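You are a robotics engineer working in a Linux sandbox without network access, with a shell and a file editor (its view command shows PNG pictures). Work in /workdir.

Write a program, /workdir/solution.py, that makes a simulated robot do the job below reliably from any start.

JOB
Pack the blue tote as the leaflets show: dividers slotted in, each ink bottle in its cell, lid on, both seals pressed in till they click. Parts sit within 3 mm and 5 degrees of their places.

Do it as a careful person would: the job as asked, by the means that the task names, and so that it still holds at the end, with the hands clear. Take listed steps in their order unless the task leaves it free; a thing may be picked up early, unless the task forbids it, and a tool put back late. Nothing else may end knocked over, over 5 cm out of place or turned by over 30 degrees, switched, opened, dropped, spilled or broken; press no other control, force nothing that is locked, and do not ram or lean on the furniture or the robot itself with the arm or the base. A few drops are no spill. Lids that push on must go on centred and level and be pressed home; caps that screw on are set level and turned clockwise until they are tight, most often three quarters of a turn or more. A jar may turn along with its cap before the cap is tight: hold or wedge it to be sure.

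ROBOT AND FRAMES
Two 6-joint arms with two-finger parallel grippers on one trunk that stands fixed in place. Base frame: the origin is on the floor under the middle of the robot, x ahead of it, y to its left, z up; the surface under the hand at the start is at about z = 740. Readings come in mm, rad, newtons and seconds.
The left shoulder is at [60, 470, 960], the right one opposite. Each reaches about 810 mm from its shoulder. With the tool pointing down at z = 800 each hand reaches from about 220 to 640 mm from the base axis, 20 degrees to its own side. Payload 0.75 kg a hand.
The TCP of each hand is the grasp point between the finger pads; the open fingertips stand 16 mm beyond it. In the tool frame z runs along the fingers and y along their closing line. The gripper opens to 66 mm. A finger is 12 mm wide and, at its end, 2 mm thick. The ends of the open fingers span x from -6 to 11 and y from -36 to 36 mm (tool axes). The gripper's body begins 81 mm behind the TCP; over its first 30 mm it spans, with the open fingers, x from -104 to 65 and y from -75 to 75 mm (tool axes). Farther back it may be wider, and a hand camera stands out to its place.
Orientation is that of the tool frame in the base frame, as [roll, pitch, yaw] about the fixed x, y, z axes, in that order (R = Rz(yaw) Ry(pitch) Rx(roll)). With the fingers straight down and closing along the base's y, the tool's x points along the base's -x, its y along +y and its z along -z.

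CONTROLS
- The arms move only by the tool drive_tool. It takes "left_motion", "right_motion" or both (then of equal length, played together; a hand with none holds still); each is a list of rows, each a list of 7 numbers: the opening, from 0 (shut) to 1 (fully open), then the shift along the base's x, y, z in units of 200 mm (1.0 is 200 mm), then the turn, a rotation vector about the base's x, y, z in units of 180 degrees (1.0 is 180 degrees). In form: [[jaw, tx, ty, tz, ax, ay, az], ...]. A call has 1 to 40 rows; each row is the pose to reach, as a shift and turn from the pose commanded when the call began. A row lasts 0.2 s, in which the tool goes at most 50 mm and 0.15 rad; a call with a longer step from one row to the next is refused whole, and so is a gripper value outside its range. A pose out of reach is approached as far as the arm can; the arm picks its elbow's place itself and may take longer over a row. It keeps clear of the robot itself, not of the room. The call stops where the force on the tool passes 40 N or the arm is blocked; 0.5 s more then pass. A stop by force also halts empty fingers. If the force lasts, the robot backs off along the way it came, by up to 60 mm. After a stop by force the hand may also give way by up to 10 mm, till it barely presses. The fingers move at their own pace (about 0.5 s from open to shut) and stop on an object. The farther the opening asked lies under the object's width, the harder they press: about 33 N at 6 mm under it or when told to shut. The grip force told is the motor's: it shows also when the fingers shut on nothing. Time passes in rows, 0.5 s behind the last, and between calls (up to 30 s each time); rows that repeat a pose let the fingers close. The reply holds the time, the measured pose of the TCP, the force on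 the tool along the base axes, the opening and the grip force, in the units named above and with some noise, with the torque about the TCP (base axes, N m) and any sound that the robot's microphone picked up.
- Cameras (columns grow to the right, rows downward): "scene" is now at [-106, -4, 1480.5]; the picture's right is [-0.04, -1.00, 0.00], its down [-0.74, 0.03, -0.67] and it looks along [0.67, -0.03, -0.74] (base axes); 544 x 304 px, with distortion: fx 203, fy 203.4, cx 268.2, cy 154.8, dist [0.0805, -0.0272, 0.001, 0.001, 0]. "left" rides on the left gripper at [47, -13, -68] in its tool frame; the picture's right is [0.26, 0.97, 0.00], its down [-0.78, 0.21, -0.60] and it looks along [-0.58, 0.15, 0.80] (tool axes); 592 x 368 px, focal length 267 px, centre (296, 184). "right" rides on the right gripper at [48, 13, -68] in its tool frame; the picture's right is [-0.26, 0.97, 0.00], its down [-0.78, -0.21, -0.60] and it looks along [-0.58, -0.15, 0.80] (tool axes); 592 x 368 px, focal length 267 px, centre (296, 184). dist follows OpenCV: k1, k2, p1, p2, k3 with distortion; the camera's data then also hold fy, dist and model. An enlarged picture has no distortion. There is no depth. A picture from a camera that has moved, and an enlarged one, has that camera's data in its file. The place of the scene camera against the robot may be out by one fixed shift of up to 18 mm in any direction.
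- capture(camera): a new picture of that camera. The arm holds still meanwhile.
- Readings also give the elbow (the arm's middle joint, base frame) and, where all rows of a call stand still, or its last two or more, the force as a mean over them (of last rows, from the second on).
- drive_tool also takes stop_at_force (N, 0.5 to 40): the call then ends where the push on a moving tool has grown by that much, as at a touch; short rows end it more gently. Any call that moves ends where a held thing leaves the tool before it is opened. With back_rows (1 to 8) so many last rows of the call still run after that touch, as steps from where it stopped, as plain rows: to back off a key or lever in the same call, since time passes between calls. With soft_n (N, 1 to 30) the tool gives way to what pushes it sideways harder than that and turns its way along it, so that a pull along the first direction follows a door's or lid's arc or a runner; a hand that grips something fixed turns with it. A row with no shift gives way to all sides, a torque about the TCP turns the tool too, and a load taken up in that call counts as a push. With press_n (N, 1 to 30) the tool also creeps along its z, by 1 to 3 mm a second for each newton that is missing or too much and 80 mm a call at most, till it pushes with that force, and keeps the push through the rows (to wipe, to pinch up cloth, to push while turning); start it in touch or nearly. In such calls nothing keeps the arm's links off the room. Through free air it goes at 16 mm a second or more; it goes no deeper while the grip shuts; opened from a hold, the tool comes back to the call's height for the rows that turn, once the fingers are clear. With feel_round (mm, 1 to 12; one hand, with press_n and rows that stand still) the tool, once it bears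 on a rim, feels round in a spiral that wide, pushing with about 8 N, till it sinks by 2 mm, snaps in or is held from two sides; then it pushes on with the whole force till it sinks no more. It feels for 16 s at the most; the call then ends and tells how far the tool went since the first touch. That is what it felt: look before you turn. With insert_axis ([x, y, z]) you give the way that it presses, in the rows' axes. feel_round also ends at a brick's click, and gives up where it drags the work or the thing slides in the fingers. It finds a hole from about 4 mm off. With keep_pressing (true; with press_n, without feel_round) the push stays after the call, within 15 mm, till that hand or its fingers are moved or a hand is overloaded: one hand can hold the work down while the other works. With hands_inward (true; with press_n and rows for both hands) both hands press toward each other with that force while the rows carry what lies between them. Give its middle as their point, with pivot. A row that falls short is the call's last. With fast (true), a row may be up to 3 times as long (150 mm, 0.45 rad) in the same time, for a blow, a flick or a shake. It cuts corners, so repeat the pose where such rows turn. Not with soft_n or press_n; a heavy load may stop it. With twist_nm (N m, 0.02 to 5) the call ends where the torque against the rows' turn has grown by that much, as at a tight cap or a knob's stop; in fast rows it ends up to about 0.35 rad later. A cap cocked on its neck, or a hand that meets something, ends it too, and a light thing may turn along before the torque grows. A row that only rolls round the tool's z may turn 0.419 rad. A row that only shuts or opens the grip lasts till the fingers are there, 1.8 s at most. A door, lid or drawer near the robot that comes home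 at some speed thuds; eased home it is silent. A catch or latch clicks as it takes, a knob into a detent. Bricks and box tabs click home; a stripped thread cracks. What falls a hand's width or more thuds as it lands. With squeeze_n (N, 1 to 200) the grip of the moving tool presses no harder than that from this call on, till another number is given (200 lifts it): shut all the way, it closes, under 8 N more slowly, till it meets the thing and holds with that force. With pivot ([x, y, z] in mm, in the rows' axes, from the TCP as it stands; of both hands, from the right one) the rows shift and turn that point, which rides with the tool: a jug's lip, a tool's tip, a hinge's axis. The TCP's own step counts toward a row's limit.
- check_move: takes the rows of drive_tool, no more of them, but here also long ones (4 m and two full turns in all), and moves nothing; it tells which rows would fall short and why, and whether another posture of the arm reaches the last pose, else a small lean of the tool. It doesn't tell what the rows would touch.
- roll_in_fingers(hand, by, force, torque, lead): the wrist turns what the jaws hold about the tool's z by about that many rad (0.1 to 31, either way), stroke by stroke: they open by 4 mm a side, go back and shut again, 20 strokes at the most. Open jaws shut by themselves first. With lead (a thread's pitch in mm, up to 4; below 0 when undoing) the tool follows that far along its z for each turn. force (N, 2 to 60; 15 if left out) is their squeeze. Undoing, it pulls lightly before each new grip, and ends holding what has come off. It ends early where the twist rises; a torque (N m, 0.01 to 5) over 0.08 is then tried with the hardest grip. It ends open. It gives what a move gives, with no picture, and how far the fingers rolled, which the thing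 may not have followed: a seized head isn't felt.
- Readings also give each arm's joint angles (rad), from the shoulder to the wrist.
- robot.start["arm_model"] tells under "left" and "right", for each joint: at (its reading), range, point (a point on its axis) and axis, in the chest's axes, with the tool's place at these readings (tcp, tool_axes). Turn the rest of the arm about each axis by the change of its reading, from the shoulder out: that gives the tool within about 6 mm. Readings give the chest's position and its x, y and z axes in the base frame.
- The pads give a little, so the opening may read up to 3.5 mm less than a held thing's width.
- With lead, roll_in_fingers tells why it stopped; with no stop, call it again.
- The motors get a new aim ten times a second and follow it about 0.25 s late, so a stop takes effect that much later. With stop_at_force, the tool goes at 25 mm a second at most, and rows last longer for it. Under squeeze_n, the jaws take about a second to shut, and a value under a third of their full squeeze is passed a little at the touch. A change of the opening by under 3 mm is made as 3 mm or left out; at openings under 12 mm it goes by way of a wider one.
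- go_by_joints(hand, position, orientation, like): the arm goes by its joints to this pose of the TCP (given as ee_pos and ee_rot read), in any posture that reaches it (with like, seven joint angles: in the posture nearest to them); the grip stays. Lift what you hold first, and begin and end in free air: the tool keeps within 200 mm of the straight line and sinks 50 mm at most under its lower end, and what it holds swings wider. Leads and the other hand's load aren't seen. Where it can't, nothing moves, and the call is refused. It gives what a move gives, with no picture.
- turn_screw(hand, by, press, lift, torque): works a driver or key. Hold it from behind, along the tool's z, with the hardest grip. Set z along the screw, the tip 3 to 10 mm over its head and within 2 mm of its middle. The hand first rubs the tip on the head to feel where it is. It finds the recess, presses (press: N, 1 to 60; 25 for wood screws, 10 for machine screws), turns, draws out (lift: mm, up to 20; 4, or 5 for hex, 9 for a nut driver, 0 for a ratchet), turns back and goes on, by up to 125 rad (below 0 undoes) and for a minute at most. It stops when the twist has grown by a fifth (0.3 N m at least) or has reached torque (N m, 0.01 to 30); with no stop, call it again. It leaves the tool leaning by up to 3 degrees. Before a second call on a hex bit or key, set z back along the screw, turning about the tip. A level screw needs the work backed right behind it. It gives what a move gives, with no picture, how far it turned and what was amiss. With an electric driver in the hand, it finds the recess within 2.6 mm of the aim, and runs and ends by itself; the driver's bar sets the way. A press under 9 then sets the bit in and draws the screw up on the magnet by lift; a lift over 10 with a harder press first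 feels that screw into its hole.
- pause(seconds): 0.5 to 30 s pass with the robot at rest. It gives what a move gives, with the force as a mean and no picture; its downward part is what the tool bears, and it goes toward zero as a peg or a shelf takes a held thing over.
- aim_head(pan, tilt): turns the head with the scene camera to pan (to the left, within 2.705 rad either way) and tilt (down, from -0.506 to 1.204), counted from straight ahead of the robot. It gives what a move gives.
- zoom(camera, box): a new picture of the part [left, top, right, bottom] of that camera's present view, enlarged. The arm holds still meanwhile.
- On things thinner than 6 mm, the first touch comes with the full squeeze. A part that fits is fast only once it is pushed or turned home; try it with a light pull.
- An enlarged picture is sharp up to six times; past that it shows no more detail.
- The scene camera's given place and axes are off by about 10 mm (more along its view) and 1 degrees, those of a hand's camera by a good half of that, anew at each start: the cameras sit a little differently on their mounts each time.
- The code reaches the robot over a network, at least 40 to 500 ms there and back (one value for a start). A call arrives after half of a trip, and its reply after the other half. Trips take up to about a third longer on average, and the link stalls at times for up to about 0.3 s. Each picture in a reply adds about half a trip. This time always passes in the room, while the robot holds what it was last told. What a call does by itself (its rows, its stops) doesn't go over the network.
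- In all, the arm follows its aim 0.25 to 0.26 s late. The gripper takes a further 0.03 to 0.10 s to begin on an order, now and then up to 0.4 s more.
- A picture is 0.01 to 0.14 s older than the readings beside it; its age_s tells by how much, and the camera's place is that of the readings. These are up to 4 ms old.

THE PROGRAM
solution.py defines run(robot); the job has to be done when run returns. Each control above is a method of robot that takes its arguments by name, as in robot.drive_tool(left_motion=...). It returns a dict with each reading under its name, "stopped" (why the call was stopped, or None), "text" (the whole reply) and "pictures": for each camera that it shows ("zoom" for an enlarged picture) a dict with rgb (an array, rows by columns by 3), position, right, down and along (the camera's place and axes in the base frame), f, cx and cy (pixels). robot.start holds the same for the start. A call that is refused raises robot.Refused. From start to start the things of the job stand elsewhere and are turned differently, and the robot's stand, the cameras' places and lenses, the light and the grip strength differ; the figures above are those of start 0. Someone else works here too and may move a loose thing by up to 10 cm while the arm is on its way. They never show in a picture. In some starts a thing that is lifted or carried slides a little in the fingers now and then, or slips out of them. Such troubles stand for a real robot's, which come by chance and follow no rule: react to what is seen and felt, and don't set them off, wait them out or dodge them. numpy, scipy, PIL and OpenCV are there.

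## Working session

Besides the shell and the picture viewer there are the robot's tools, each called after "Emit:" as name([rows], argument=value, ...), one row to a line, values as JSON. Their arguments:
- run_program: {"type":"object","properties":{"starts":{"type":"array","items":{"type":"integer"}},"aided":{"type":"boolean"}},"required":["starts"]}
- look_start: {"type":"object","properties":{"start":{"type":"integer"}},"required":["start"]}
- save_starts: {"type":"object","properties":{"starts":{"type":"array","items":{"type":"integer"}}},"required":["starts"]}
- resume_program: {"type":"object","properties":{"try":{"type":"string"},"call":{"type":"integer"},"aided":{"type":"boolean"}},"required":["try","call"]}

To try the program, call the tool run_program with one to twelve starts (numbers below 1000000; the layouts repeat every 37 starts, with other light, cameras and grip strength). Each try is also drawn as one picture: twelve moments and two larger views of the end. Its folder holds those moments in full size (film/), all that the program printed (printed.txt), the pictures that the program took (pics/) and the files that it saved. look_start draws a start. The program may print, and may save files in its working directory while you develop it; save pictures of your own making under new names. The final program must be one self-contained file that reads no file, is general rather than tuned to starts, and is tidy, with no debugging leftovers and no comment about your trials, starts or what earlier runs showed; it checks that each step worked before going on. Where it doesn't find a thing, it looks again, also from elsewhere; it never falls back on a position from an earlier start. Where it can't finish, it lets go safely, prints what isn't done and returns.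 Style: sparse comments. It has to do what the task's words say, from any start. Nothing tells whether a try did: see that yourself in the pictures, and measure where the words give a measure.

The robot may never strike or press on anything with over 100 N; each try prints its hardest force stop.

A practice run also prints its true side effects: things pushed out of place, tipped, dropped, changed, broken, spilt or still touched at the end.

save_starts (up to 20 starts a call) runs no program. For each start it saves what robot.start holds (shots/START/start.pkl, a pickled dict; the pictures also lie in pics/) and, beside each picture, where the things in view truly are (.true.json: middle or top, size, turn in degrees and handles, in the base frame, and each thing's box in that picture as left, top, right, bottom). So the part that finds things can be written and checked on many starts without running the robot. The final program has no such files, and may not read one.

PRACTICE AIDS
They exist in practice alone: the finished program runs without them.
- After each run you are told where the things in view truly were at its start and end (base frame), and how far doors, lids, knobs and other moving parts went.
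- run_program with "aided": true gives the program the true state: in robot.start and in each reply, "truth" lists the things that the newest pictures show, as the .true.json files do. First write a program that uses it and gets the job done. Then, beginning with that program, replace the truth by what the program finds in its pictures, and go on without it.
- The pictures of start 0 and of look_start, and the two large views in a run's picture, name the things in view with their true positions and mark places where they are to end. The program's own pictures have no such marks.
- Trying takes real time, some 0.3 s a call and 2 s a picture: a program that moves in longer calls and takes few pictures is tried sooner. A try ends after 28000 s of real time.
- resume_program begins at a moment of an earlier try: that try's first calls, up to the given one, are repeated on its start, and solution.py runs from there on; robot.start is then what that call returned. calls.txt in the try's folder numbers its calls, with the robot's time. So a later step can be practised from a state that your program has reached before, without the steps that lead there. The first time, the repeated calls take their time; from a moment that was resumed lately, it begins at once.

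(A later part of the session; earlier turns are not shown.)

View /workdir/runs/044_start564/film.png

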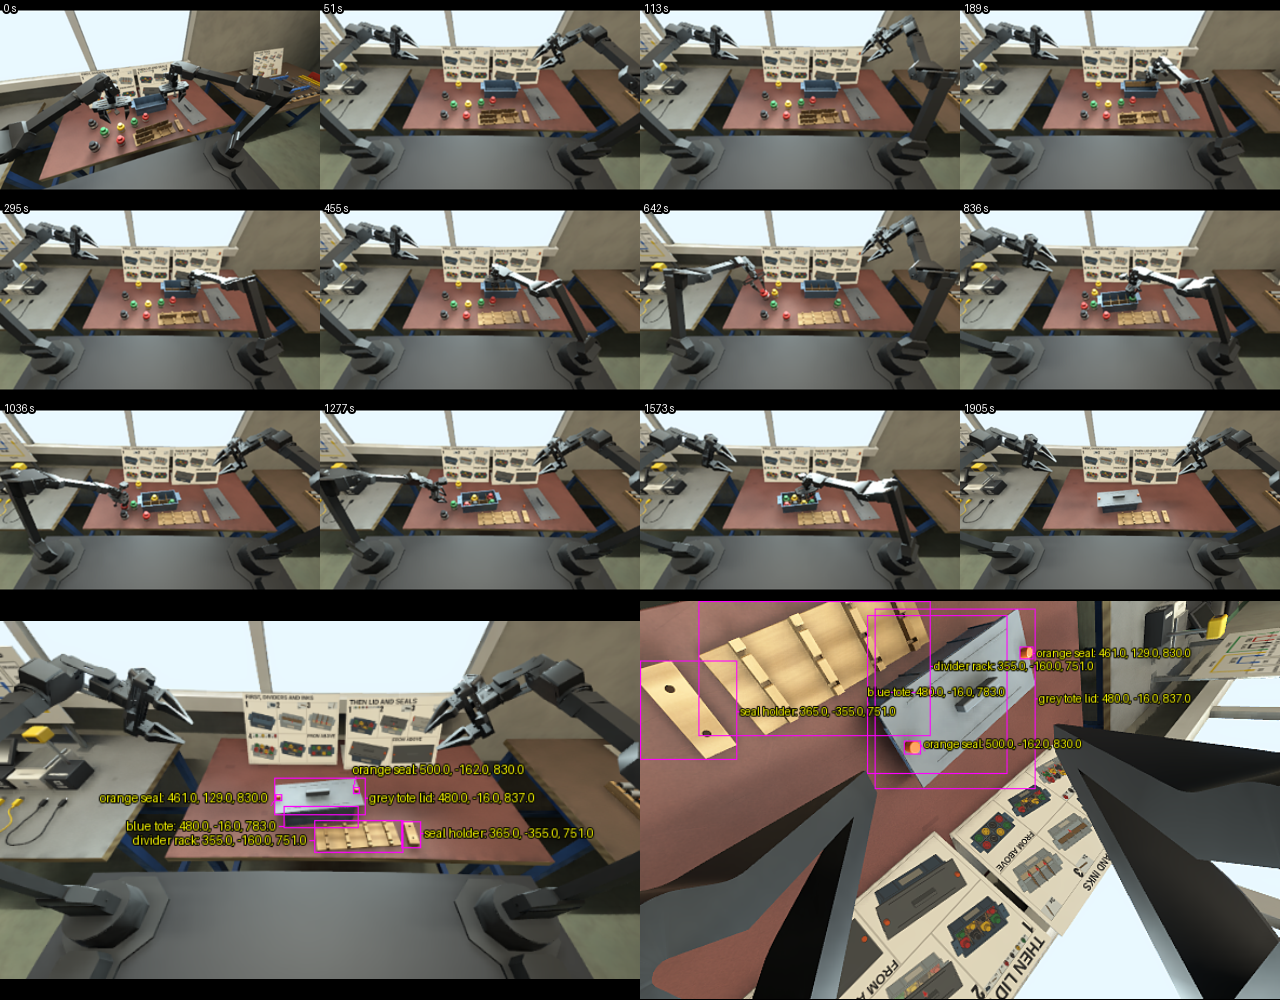

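```bash
cd /workdir && sed -n 520,1050p solution.py
```

```text
TRUNK = Shape("trunk", None, [block((-300, 177), (-640, 640), (700, 838))])

FINGER = [(x, y, z) for xs, ys, z in (((-2, 8), (0, 1.5), 15.5), ((-21.5, 18), (0, 25), -40)) for x in xs for y in ys]
KNUCKLE = [(x, y, z) for xs, ys, z in (((-20, 18), (0, 23), -35), ((-26, 28), (0, 28), -48), ((-28, 28), (0, 30), -81))
           for x in xs for y in ys]
HOUSING = [block((-30, 30), (-75, 75), (-111, -81)), block((-104, -30), (-24, 24), (-135, -81)),
           block((-35, 35), (-35, 35), (-200, -111)), block((30, 66), (-26, 26), (-100, -68))]


@functools.lru_cache(None)
def gripper(opening, fingers_only=False):
    solids, edges = [] if fingers_only else list(HOUSING), []
    for s in (1, -1):
        place = lambda p: (p[0], s * (opening / 2 + p[1]), p[2])
        solids += [Solid([place(p) for p in part]) for part in (FINGER, KNUCKLE)]
        edges += [stroke(place((8.44, 2.33, 14)), place((13.63, 13.93, -12)), s * Y, 1.5),
                  stroke(place((-1, 0, 15.5)), place((7, 0, 15.5)), Z, 1.0),
                  stroke(place((-2.49, 0.14, 13)), place((-14.46, 3.49, -20)), -s * Y, 1.5)]
    return Shape("gripper", None, solids, edges)


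# ---------------------------------------------------------------- pictures

# Each colour is a stretch in (log red/green, log blue/green), with its width.
HUES = {"table": ((0.24, -0.05), (0.40, -0.12), 0.10), "red": ((0.62, -0.05), (1.7, -0.2), 0.16),
        "orange": ((0.6, -0.42), (1.0, -1.6), 0.19), "card": ((0.11, -0.28), (0.33, -0.68), 0.15),
        "yellow": ((0.05, -0.5), (0.3, -2.0), 0.17), "green": ((-0.35, -0.22), (-1.3, -0.8), 0.19),
        "blue": ((-0.15, 0.09), (-0.5, 0.32), 0.13), "grey": ((0.02, 0.0), (-0.08, 0.02), 0.11)}
TABLE_HUE = np.array([0.30, -0.08])


def chroma(rgb):
    level = np.log(np.asarray(rgb, np.float32) + 6)
    return level[..., ::2] - level[..., 1:2]


def hue_charts():
    """For each colour, how well each hue fits it, on a grid of 0.01 from -3 on."""
    hue, like = np.stack(np.meshgrid(*[np.arange(-3, 3, 0.01)] * 2), -1), {}
    for colour, (a, b, width) in HUES.items():
        along = np.subtract(b, a)
        t = np.clip((hue - a) @ along / (along @ along), 0, 1)
        like[colour] = 1 / (1 + (((hue - a - t[..., None] * along) / width) ** 2).sum(-1) ** 2)
    best = np.max(list(like.values()), 0)
    return {colour: (v * v / best).astype(np.float32) for colour, v in like.items()}


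CHARTS = hue_charts()


def lookup(image, uv):
    at = (uv - 0.5).astype(np.float32)
    return cv2.remap(image, at[..., 0], at[..., 1], cv2.INTER_LINEAR, borderMode=cv2.BORDER_REPLICATE)


def camera_of(picture):
    u, _, v = np.linalg.svd(np.c_[picture["right"], picture["down"], picture["along"]])
    return pose(picture["position"], u @ v)


class View:
    """A picture, its camera's pose, and the bodies that stood in the room at the time."""

    def __init__(self, picture, camera, q=None):
        self.rgb = np.asarray(picture["rgb"], np.float32)
        self.f, self.centre = picture["f"], np.array([picture["cx"], picture["cy"]])
        self.size = np.array(self.rgb.shape[1::-1])
        self.camera, self.q = camera, q
        self.pose = self.told = camera_of(picture)
        self.bodies, self.cast, self.level, self.maps = [], np.zeros(2, np.float32), 160.0, {}
        self.vague, self.trimmed = [], False

    def project(self, P):
        C = (np.asarray(P, float) - self.pose[:3, 3]) @ self.pose[:3, :3]
        return self.centre + self.f * C[..., :2] / np.maximum(C[..., 2:], 5)

    def inside(self, uv, margin=2):
        return ((uv > margin) & (uv < self.size - margin)).all(-1)

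    def covered(self, P, but=None, grow=1.0):
        hit = np.zeros(len(P), bool)
        for owner, shape, T in self.bodies:
            if owner is not but:
                hit |= shape.hides(apply(inv(T), self.pose[:3, 3]), apply(inv(T), P), grow + 4 * (owner in self.vague))
        return hit

    def blot(self, image, P):
        """Clears the image where the convex body with these corners shows."""
        C = apply(inv(self.pose), P)
        ahead, behind = C[C[:, 2] > 10], C[C[:, 2] <= 10]
        if len(ahead):
            C = np.vstack([ahead] + [a + (b - a) * (a[2] - 10) / (a[2] - b[2]) for a in ahead for b in behind])
            uv = self.centre + self.f * C[:, :2] / C[:, 2:]
            outline = cv2.convexHull(np.clip(uv, -30000, 30000).astype(np.int32))
            cv2.fillConvexPoly(image, outline, 0)
            cv2.polylines(image, [outline], True, 0, 3)

    def member(self, colour):
        if colour not in self.maps:
            rgb = cv2.GaussianBlur(self.rgb, (0, 0), 0.7)
            like = lookup(CHARTS["grey" if colour == "black" else colour], (chroma(rgb) - self.cast + 3) * 100)
            if colour == "black":
                like = np.maximum(like / (1 + (rgb[..., 0] / (1.5 * self.level)) ** 8), 1 / (1 + (rgb.max(2) / (0.3 * self.level)) ** 6))
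            self.maps[colour] = like
        return self.maps[colour]

    def steps(self, uv, normal, reach, tints, keep=4):
        """The strongest colour steps along each normal: their places and how much they look like the part's edge."""
        s = np.arange(-reach - 2, reach + 2.1, 0.5)
        rays, side = uv[:, None] + s[:, None] * normal[:, None], normal[:, None, ::-1] * [1, -1]
        rgb = sum(lookup(self.rgb, rays + k * side) for k in (-1.5, 0, 1.5)) / 3
        g = np.linalg.norm(rgb[:, 2:] - rgb[:, :-2], axis=2)
        a, b, c = g[:, 2:-4], g[:, 3:-3], g[:, 4:-2]
        weight = np.where((b >= a) & (b > c), b * b / (b * b + 60), 0)
        if tints:
            glare = np.clip((rgb.min(2) - 160) / 50, 0, 1)
            own, light = np.max([glare] + [lookup(self.member(colour), rays) for colour in tints], 0), rgb.sum(2)
            darker = np.where(light[:, 7:-1] < light[:, 1:-7], 0.9, 0.4)
            weight = weight * (0.1 + 0.9 * np.sqrt(own[:, 1:-7])) * np.maximum(1 - own[:, 7:-1], darker)
        place = s[4:-4] + np.clip(0.25 * (a - c) / np.minimum(a - 2 * b + c, -1e-6), -0.25, 0.25)
        best = np.argsort(-(weight + 1e-4 * b * (weight > 0)), 1)[:, :keep]
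        return np.take_along_axis(place, best, 1), np.take_along_axis(weight, best, 1)


class Fit:
    """The pose of a shape that best explains the edges in some views, given a prior pose and its covariance."""

    def __init__(self, shape, prior, doubt, views, but=None):
        self.shape, self.views, self.but = shape, views, but
        w, V = np.linalg.eigh(doubt)
        self.root = V * np.sqrt(np.maximum(w, 1e-12))
        self.pose, self.count, self.expected, self.share, self.info = prior, 0, 0, 0.0, np.zeros((6, 6))
        self.matched = [0] * len(views)
        rng = np.random.default_rng(0)
        for reach, blur, draws in ((1, 0.3, 2500), (0.5, 0.15, 1500), (0.15, 0.06, 0), (0.05, 0, 0), (0, 0, 0)):
            rows = [r for r in (self.sample(k, reach) for k in range(len(views))) if r]
            if not rows:
                self.count, self.share = 0, 0.0
                return
            J, place, weight, spread, source = (np.concatenate(c) for c in zip(*rows))
            A, width = J @ self.root, np.maximum(0.6, blur * spread)
            trust = np.minimum(1, 25 / np.bincount(source)[source])
            back = np.linalg.solve(self.root, gap(self.pose, prior))
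            starts = [np.zeros(6)]
            if draws:
                tries, some = rng.normal(size=(draws, 6)) * 1.15 * reach, slice(None, None, len(A) // 100 + 1)
                miss = ((place[some] - (tries @ A[some].T)[..., None]) / width[some, None]).astype(np.float32)
                starts += list(tries[np.argsort(-(weight[some] / (1 + miss * miss) ** 2).max(2).sum(1))[:10]])
            _, z, pull = max((self.climb(z, A, place, weight, width, trust, back) for z in starts), key=lambda r: r[0])
            self.pose = self.pose @ nudge(self.root @ z)
        good = pull > 0.45
        self.count, self.expected, self.share = int(good.sum()), len(good), float(good.mean())
        self.matched = [int(good[source == k].sum()) for k in range(len(views))]
        self.info = (J.T * good * trust) @ J / 0.5 ** 2
        self.doubt = self.root @ inv(self.root.T @ self.info @ self.root + np.eye(6)) @ self.root.T

    @property
    def score(self):
        return 2 * self.count - self.expected

    def sure(self, least=14):
        return self.count >= least and self.share > (0.7 if self.shape in (TOTE, LID) else 0.5)

    def visible(self, view):
        eye = apply(inv(self.pose), view.pose[:3, 3])
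        E = self.shape.edges(eye)
        P = apply(self.pose, E[:, :3])
        seen = view.inside(view.project(P))
        if self.shape.colour:
            seen &= ~self.shape.hides(eye, E[:, :3], -0.4) & ~view.covered(P, self.but)
        return E[seen]

    def sample(self, k, reach):
        view = self.views[k]
        E = self.visible(view)
        if len(E) < 4:
            return None
        at = lambda P, T=self.pose: view.project(apply(T, P))
        uv = at(E[:, :3])
        normal = unit(at(E[:, :3] + 0.1 * E[:, 3:6]) - uv)[:, ::-1] * [1, -1]
        normal *= np.where(((at(E[:, :3] + 0.1 * E[:, 6:]) - uv) * normal).sum(1) < 0, -1, 1)[:, None]
        J = np.array([((at(E[:, :3], self.pose @ nudge(1e-4 * e)) - uv) * normal).sum(1) / 1e-4 for e in np.eye(6)]).T
        spread = np.minimum(np.linalg.norm(J @ self.root, axis=1), 20)
        span = int(3 + 2.7 * reach * np.percentile(spread, 90))
        return (J, *view.steps(uv, normal, span, self.shape.tints), spread, np.full(len(E), k))

    @staticmethod
    def climb(z, A, place, weight, width, trust, back):
        for i in range(10):
            sigma = np.maximum(0.6, width * max(0.45, 0.85 ** i))
            like = weight * np.exp(-0.5 * ((place - (A @ z)[:, None]) / sigma[:, None]) ** 2)
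            share = like / (like.sum(1, keepdims=True) + 0.15)
            scale = trust / sigma ** 2
            z = np.linalg.solve((A.T * share.sum(1) * scale) @ A + np.eye(6), A.T @ ((share * place).sum(1) * scale) + back)
        return like.max(1) @ trust - 0.15 * norm(z - back) ** 2, z, share.max(1)


def spread(x, y, z, about_x, about_y, about_z):
    """A covariance from standard deviations in mm and degrees."""
    return np.diag([x, y, z, about_x * DEG, about_y * DEG, about_z * DEG]) ** 2


def resting(thing, mm, deg, height=0.6):
    """The covariance, in its own frame, of a thing that may have slid and turned on a level surface, or in its slot."""
    if thing.shape in DIVIDERS:
        return spread(mm, 0.3, 0.5, 0.7, 0.15, 0.15)
    return moved(spread(mm, mm, height, 0.15, 0.15, deg), inv(pose(apply(thing.pose, thing.shape.middle))) @ thing.pose)


def moved(doubt, T):
    """The covariance of a frame that rides at T on the frame with the given one."""
    J = np.array([gap(T, nudge(1e-5 * e) @ T) / 1e-5 for e in np.eye(6)]).T
    return J @ doubt @ J.T


# ---------------------------------------------------------------- calibration

class Rig:
    """Joint offsets, camera mounts and the scene camera's error, solved from views of the tote and the fingers."""

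    SLOT = {"left": np.arange(12), "right": np.arange(12, 24), "scene": np.arange(24, 30), "tote": np.arange(30, 33)}
    PRIOR = np.array(([1.2 * DEG, 0.5 * DEG, 0.6 * DEG, 2 * DEG, 2 * DEG, 3 * DEG] + [4, 4, 9] + [0.7 * DEG] * 3) * 2
                     + [13, 13, 20] + [0.9 * DEG] * 3 + [40, 40, 5 * DEG])

    def __init__(self, start):
        self.mount = {hand: inv(told(start, hand)) @ camera_of(start["pictures"][hand]) for hand in HANDS}
        self.x, self.doubt, self.seen = np.zeros(33), np.diag(self.PRIOR ** 2), []
        self.head = self.anchor = np.eye(4)
        self.mean, self.weight = self.x, inv(self.doubt)

    def moor(self, anchor):
        """Keeps what is learnt, and goes on with the tote standing near a new anchor."""
        self.doubt[30:], self.doubt[:, 30:] = 0, 0
        self.doubt[30:, 30:] = np.diag(self.PRIOR[30:] ** 2)
        self.x = np.r_[self.x[:30], 0, 0, 0]
        self.anchor, self.mean, self.weight, self.seen = anchor, self.x, inv(self.doubt), []

    def offset(self, hand):
        return self.x[self.SLOT[hand][:6]]

    def lens(self, hand, x=None):
        return self.mount[hand] @ nudge((self.x if x is None else x)[self.SLOT[hand][6:]])

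    def camera(self, name, q, x=None):
        x = self.x if x is None else x
        if name == "scene":
            return self.head @ nudge(x[24:30])
        return forward(name, q + x[self.SLOT[name][:6]]) @ self.lens(name, x)

    def tote(self, x=None):
        return self.anchor @ flat(*(self.x if x is None else x)[30:], 0)

    def predict(self, name, q, fingers, x):
        return inv(self.lens(name, x)) if fingers else inv(self.camera(name, q, x)) @ self.tote(x)

    def slopes(self, name, q, fingers):
        T, J = self.predict(name, q, fingers, self.x), np.zeros((6, 33))
        for i in np.r_[self.SLOT[name], self.SLOT["tote"]]:
            J[:, i] = gap(T, self.predict(name, q, fingers, self.x + 1e-5 * (np.arange(33) == i))) / 1e-5
        return T, J

    def learn(self, view, thing):
        """Fits the tote or the view's own fingers and takes the result in."""
        shape = thing.shape
        key = view.camera, view.q, shape is not TOTE
        T, J = self.slopes(*key)
        fit = Fit(shape, view.pose @ T, 1.5 * J @ self.doubt @ J.T + spread(1, 1, 1, 0.3, 0.3, 0.3), [view], thing)
        if fit.share < 0.6 or fit.count < 40:
            return False
        T = inv(view.pose) @ fit.pose
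        jitter = spread(0.03, 0.03, 0.03, 0.02, 0.02, 0.02)
        if view.camera in HANDS and shape is TOTE:
            jitter += J[:, self.SLOT[view.camera][:6]] @ J[:, self.SLOT[view.camera][:6]].T * 6e-4 ** 2
        self.seen.append((key, T, np.linalg.solve(np.eye(6) + fit.info @ jitter, fit.info)))
        self.solve()
        return True

    def solve(self):
        for i in range(2):
            H, g = self.weight, self.weight @ (self.mean - self.x)
            for k, (key, T, info) in enumerate(self.seen):
                now, J = self.slopes(*key)
                miss = gap(now, T)
                w = 1.0 if i == 0 and k == len(self.seen) - 1 else 1 / (1 + miss @ info @ miss / 40)
                H, g = H + w * J.T @ info @ J, g + w * J.T @ info @ miss
            self.doubt = inv(H)
            self.x = self.x + self.doubt @ g


# ---------------------------------------------------------------- planning

MAP_X, MAP_Y = np.arange(200, 800, 2.0), np.arange(-760, 760, 2.0)
MAP = np.stack(np.meshgrid(MAP_X, MAP_Y, [TABLE], indexing="ij"), -1)[:, :, 0]
CELLS = {(x, y): colour for y, row in ((-32.5, ("green", "yellow", "black", "red")), (32.5, ("red", "black", "yellow", "green")))
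         for x, colour in zip((96.5, 32, -32, -96.5), row)}
STEPS = [[(LONG, flat(0, 0, 0, FLOOR))],
         [(SHORT, flat(x, 0, np.pi / 2, FLOOR)) for x in (0, PITCH, -PITCH)],
         [(BOTTLE[colour], flat(x, y, 0, FLOOR)) for colour in BOTTLE for (x, y) in CELLS if CELLS[x, y] == colour],
         [(LID, flat(0, 0, 0, RIM - 6))],
         [(SEAL, flat(x, 0, 0, RIM - 12)) for x in (HOLE, -HOLE)]]
PLACES = [(step, shape, at) for step, places in enumerate(STEPS) for shape, at in places]
STAGE = (0, 0, 1, 2, 2)
BERTHS = np.array([flat(x, y, yaw * DEG) for yaw in (90, 82, 98) for x in range(450, 610, 10) for y in range(-240, 190, 20)])
LYING = {SEAL: pose((22, 0, 9), ry(-np.pi / 2)), **{b: pose((30, 0, 26), ry(-np.pi / 2)) for b in BOTTLES}}
REGRASP, DRAG, MISSING = 4.0, 5.0, 14.0
# What it costs to set a thing down and take it anew, with the same hand and with the other.
DETOURS = {LONG: (np.inf, np.inf), SHORT: (np.inf, np.inf), LID: (REGRASP + 3, np.inf), SEAL: (REGRASP + 1, REGRASP + 2)}


class Thing:
    """Things of one group move together; place numbers the place in the tote that a packed one has."""

    def __init__(self, shape, where, group=None):
        self.shape, self.pose, self.name, self.place, self.failures = shape, where, shape.name, None, 0
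        self.group = shape if shape in (TOTE, RACK) else group


class Relief:
    """The height of everything round some places on a 1 mm grid, grown by several margins."""

    def __init__(self, things, poses):
        places = np.reshape(poses, (-1, 4, 4))[:, :2, 3]
        self.origin = np.maximum(places.min(0) - 220, (130, -850)).round()
        self.size = np.maximum(np.minimum(places.max(0) + 220, (850, 850)) - self.origin, 1).astype(int)
        height = np.full(self.size, 10 * TABLE, np.int16)
        for P in sorted((apply(t.pose, s.corners) for t in things for s in t.shape.solids), key=lambda P: P[:, 2].max()):
            corners = np.round((P[:, :2] - self.origin)[:, ::-1] * 8).astype(np.int32)
            cv2.fillConvexPoly(height, cv2.convexHull(corners), int(10 * P[:, 2].max()), shift=3)
        self.grown = {}
        for margin in range(1, 17):
            height = cv2.dilate(height, cv2.getStructuringElement(cv2.MORPH_CROSS if margin % 2 else cv2.MORPH_RECT, (3, 3)))
            if margin in (1, 2, 4, 8, 16):
                self.grown[margin] = height.ravel()

    def rise(self, T, points, *margins):
        """How far points that ride on each pose must be raised to keep each margin."""
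        T = (pose(np.r_[0.5 - self.origin, 0]) @ T)[:, :3].astype(np.float32)
        P = (T.reshape(-1, 4) @ np.c_[points, np.ones(len(points))].T.astype(np.float32)).reshape(len(T), 3, len(points))
        i, j = (np.clip(P[:, k].astype(np.int32), 0, self.size[k] - 1) for k in (0, 1))
        cells, level = i * int(self.size[1]) + j, (10 * P[:, 2]).astype(np.int16)
        return np.array([(self.grown[m].take(cells) - level).max(1) / 10 + m for m in margins])

    def crowding(self, T, opening):
        """How tight each tool pose is: 0 is roomy, infinite touches."""
        cost = np.zeros(len(T))
        for points, margins, weights in zip(hand_skin(round(opening)), ((1, 2, 4), (4, 8, 16)), ((0.8, 0.3), (1.2, 0.3))):
            for rows in np.array_split(np.flatnonzero(cost < np.inf), len(T) // 100 + 1):
                tight = self.rise(T[rows], points, *margins) > 0
                cost[rows] += np.where(tight[0], np.inf, weights @ tight[1:])
        return cost


@functools.lru_cache(None)
def hand_skin(opening):
    """Points on the fingers' ends and on the rest of the gripper."""
    solids = gripper(opening).solids
    ends = np.vstack([s.skin(4) for s in solids[-4::2]])
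    rest = np.vstack([s.skin(11) for s in solids])
    return ends[ends[:, 2] > -32], rest[(rest[:, 2] < -40) & ((rest[:, 2] > -140) | (rest[:, 2] < -190))]


class Grip:
    """Where the tool stands in a thing's frame when the pads, at depth, close on the point."""

    def __init__(self, point, depth, width, tilt, roll=0.0, askew=0.0, bearing=0.0, cost=0.0, final=True):
        R = rx(askew * DEG) @ leaning(bearing, tilt * DEG, roll)
        self.pose, self.width, self.cost, self.final = pose(point - R @ [3, 0, depth], R), width, cost, final


@functools.lru_cache(None)
def grips(shape):
    rolls, tilts = (0, np.pi), range(-45, 46, 9)
    if shape is SEAL:
        found = [Grip((0, 0, 25), 10.5, 18, t, r, cost=(t - 45) ** 2 / 900) for t in (35, 40, 45, 52, 60, 75, 90) for r in rolls]
        found += [Grip((0, 0, 25), 10.5, 18, t, r, cost=1, final=False) for t in (105, 120, 132, 140) for r in rolls]
        found += [Grip((0, 0, 16), 10, 32, 90, r, bearing=5 * DEG, cost=2, final=False) for r in (np.pi / 2, -np.pi / 2)]
        found += [Grip((0, 0, 24), 10.5, 21, t, np.pi, a, cost=5, final=False) for t in (41, 50, 130, 139) for a in (-28, 28)]
    elif shape is LID:
        found = [Grip((x, 0, 25), 8, 14.6, t, cost=(t / 40) ** 2 + abs(x) / 12) for x in (0, -15, 15) for t in tilts]
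    elif shape is TOTE:
        found = [Grip((x, y, 80), 5, 8, t, cost=(t / 50) ** 2 + abs(x) / 50) for x in (0, -32, 32, -64, 64, -96, 96)
                 for y in (67, -67) for t in tilts]
        found += [Grip((x, 0, 82), 6, 34, t, bearing=np.pi / 2, cost=(t / 50) ** 2) for x in (145, -145) for t in tilts]
    elif shape in DIVIDERS:
        found = [Grip((s * x, 0, 45), 3, 4, t, cost=(t / 40) ** 2 + (x / 70) ** 2) for s in (1, -1) for t in tilts
                 for x in ((16, 42, 88) if shape is LONG else (18, 26, 38))]
    else:
        found = [Grip((0, 0, 65.5), 8, 30, t, r, cost=(t / 45) ** 2) for t in (0, 9, 17, 24, 31, 40, 48, 55, 62, 70) for r in rolls]
        found += [Grip((0, 0, 28), 11, 52, t, r, cost=5, final=False) for t in (72, 90, 108) for r in rolls]
    return [g for g in found
            if min(s.distance(apply(g.pose, hand_skin(round(g.width + 8))[1])).min() for s in shape.solids) > 3]


class Access:
    """What it costs each hand to hold a shape by each grip, at poses that differ only in place and yaw."""

    def __init__(self, shape, poses, lift=0.0, final=False):
        self.grips, self.poses = grips(shape), np.array(poses)
        ways = [(g, S @ grip.pose) for g, grip in enumerate(self.grips) if grip.final or not final for S in shape.turns]
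        up, slant = self.poses[0, 2], 0.35 if shape in BOTTLES else 0.13
        ways = [(g, G) for g, G in ways if abs(up @ G[:, 1]) < slant and up @ G[:, 2] < 0.01]
        self.grip, self.ways = np.array([g for g, G in ways], int), np.reshape([G for g, G in ways], (-1, 4, 4))
        T = (self.poses[:, None] @ self.ways).reshape(-1, 4, 4)
        cost = [np.maximum(strain(hand, T), 0.7 * strain(hand, shifted(T, lift * Z))) for hand in HANDS]
        self.cost = np.reshape(cost, (2, len(poses), len(ways))) + [self.grips[g].cost / 2 for g in self.grip]

    def crowd(self, relief, rows=(0,), most=6.0):
        widths = np.array([self.grips[g].width for g in self.grip])
        for width in set(widths):
            p, w = np.nonzero((self.cost[:, rows].min(0) < most) & (widths == width))
            p = np.array(rows)[p]
            self.cost[:, p, w] += relief.crowding(self.poses[p] @ self.ways[w], width + 8)
        self.cost[self.cost >= most] = np.inf
        return self

    def table(self):
        """The least cost by pose, hand and grip."""
        return np.stack([self.cost[:, :, self.grip == g].min(2, initial=np.inf).T for g in range(len(self.grips))], -1)

    def way(self, p, h, g):
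        return self.ways[np.argmin(np.where(self.grip == g, self.cost[h, p], np.inf))]

    def only(self, h, g):
        """The access that is left once a hand has taken hold."""
        held, w = copy.copy(self), np.argmin(np.where(self.grip == g, self.cost[h, 0], np.inf))
        held.cost = np.full_like(self.cost, np.inf)
        held.cost[h, 0, w] = 0
        return held


class Move:
    """One hand takes a thing by the tool pose take and leaves it at goal by the tool pose leave, both in its frame."""

    def __init__(self, thing, source, target, p=0, place=None):
        total = source.table()[0] + target.table()[p]
        h, g = np.unravel_index(total.argmin(), total.shape)
        self.thing, self.place, self.cost, self.hand, self.width = thing, place, total[h, g], HANDS[h], source.grips[g].width
        if self.cost < np.inf:
            self.take, self.leave, self.goal = source.way(0, h, g), target.way(p, h, g), target.poses[p]
            self.origin, self.hold = source.poses[0], source.only(h, g)


class Push:
    """One hand comes down beside a thing with shut fingers, at the tool pose take in its frame, and shoves it by step."""

    def __init__(self, thing, hand, T, step):
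        self.thing, self.hand, self.take, self.step, self.width = thing, hand, inv(thing.pose) @ T, step, 0


class Table:
    """How far each map cell lies from the edges of the free top, and what stands fixed round it."""

    def __init__(self, inland, far):
        self.inland = inland
        leaflets = Solid([(x, y, z) for x, z in ((far, 700), (far + 40, 1000), (far + 200, 700)) for y in (-800, 800)])
        self.fixtures = [Thing(TRUNK, np.eye(4)), Thing(Shape("leaflets", None, [leaflets]), pose((25, 0, 0)))]

    def margin(self, P):
        i, j = (np.clip((P[..., k] - axis[0]) // 2, 0, len(axis) - 1).astype(int) for k, axis in enumerate((MAP_X, MAP_Y)))
        return self.inland[i, j]


def lift_of(shape):
    return 35.0 if shape in (LID, SEAL, TOTE) else 95.0


@functools.lru_cache(None)
def snugness(k):
    """For place k: tool poses in the tote's frame, their grips, and how tight they are in the packed tote."""
    step, shape, at = PLACES[k]
    T = flat(450, 0, np.pi / 2)
    inside = [Thing(s, T @ a) for i, (n, s, a) in enumerate(PLACES) if n <= step and i != k]
    access = Access(shape, [T @ at], final=True)
    return Relief([Thing(TOTE, T)] + inside, T @ at).crowding(T @ at @ access.ways, access.grips[0].width + 8)


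def placing(k, totes):
    """The cost of filling place k, by the tote's pose, hand and grip."""
    step, shape, at = PLACES[k]
    target = Access(shape, totes @ at, lift_of(shape), True)
    target.cost += snugness(k)
    return target.table()


@functools.lru_cache(None)
def placing_at_berths(k):
    return placing(k, BERTHS)


def clearance(thing, totes):
    P = np.vstack([apply(inv(T) @ thing.pose, thing.shape.skin[::2]) for T in totes])
    return np.maximum(np.abs(P[:, 0]) - 134, np.abs(P[:, 1]) - 70).min()


class Planner:
    """Chooses the next move for the things as they stand; begun is a move whose thing is still in the hand."""

    def __init__(self, things, table, begun=None):
        self.things, self.table, self.begun = [t for t in things if not begun or t is not begun.thing], table, begun
        self.tote = next(t for t in things if t.shape is TOTE)
        self.loose = [t for t in things if t.place is None and t.shape not in (TOTE, RACK, HOLDER)]
        self.todo = [k for k in range(len(PLACES)) if all(t.place != k for t in things)]
        self.now = [k for k in self.todo if PLACES[k][0] == PLACES[self.todo[0]][0]]
        self.top = next((t for t in things if t.shape is LID and t.place is not None), self.tote)
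        self.strays = [t for t in self.loose if t in self.things and self.top is self.tote and self.astray(t)]
        self.sources = {begun.thing: begun.hold} if begun else {}
        self.rng = np.random.default_rng(sum(t.failures for t in things))

    def relief(self, poses, without, totes=()):
        return Relief([t for t in self.things + self.table.fixtures if t not in without] + [Thing(LID, T @ flat(0, 0, 0, RIM - 6)) for T in totes], poses)

    def reach(self, thing, where=None):
        """Access for the free hands; after failures, other grips get their turn."""
        access = Access(thing.shape, [thing.pose if where is None else where], 35)
        access.cost += min(1.5, max(0, thing.failures - 1)) * self.rng.random(access.cost.shape)
        if self.begun:
            access.cost[HANDS.index(self.begun.hand)] = np.inf
        return access

    def source(self, thing):
        if thing not in self.sources:
            self.sources[thing] = self.reach(thing).crowd(self.relief(thing.pose, [thing]), most=10)
        return self.sources[thing]

    def rests(self, thing, keep_off, lying):
        """Free poses on the table, and on the lid once that is on."""
        shape = thing.shape
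        step, yaws = (20, 1) if shape in BOTTLES and not lying else (35, 8)
        base = LYING[shape] if lying else np.eye(4)
        poses = np.array([flat(x, y, yaw) @ base for x in np.arange(250, 660, step) for y in np.arange(-600, 600, step)
                          for yaw in np.arange(yaws) * 2 * np.pi / yaws / (2 if shape is LID else 1)])
```

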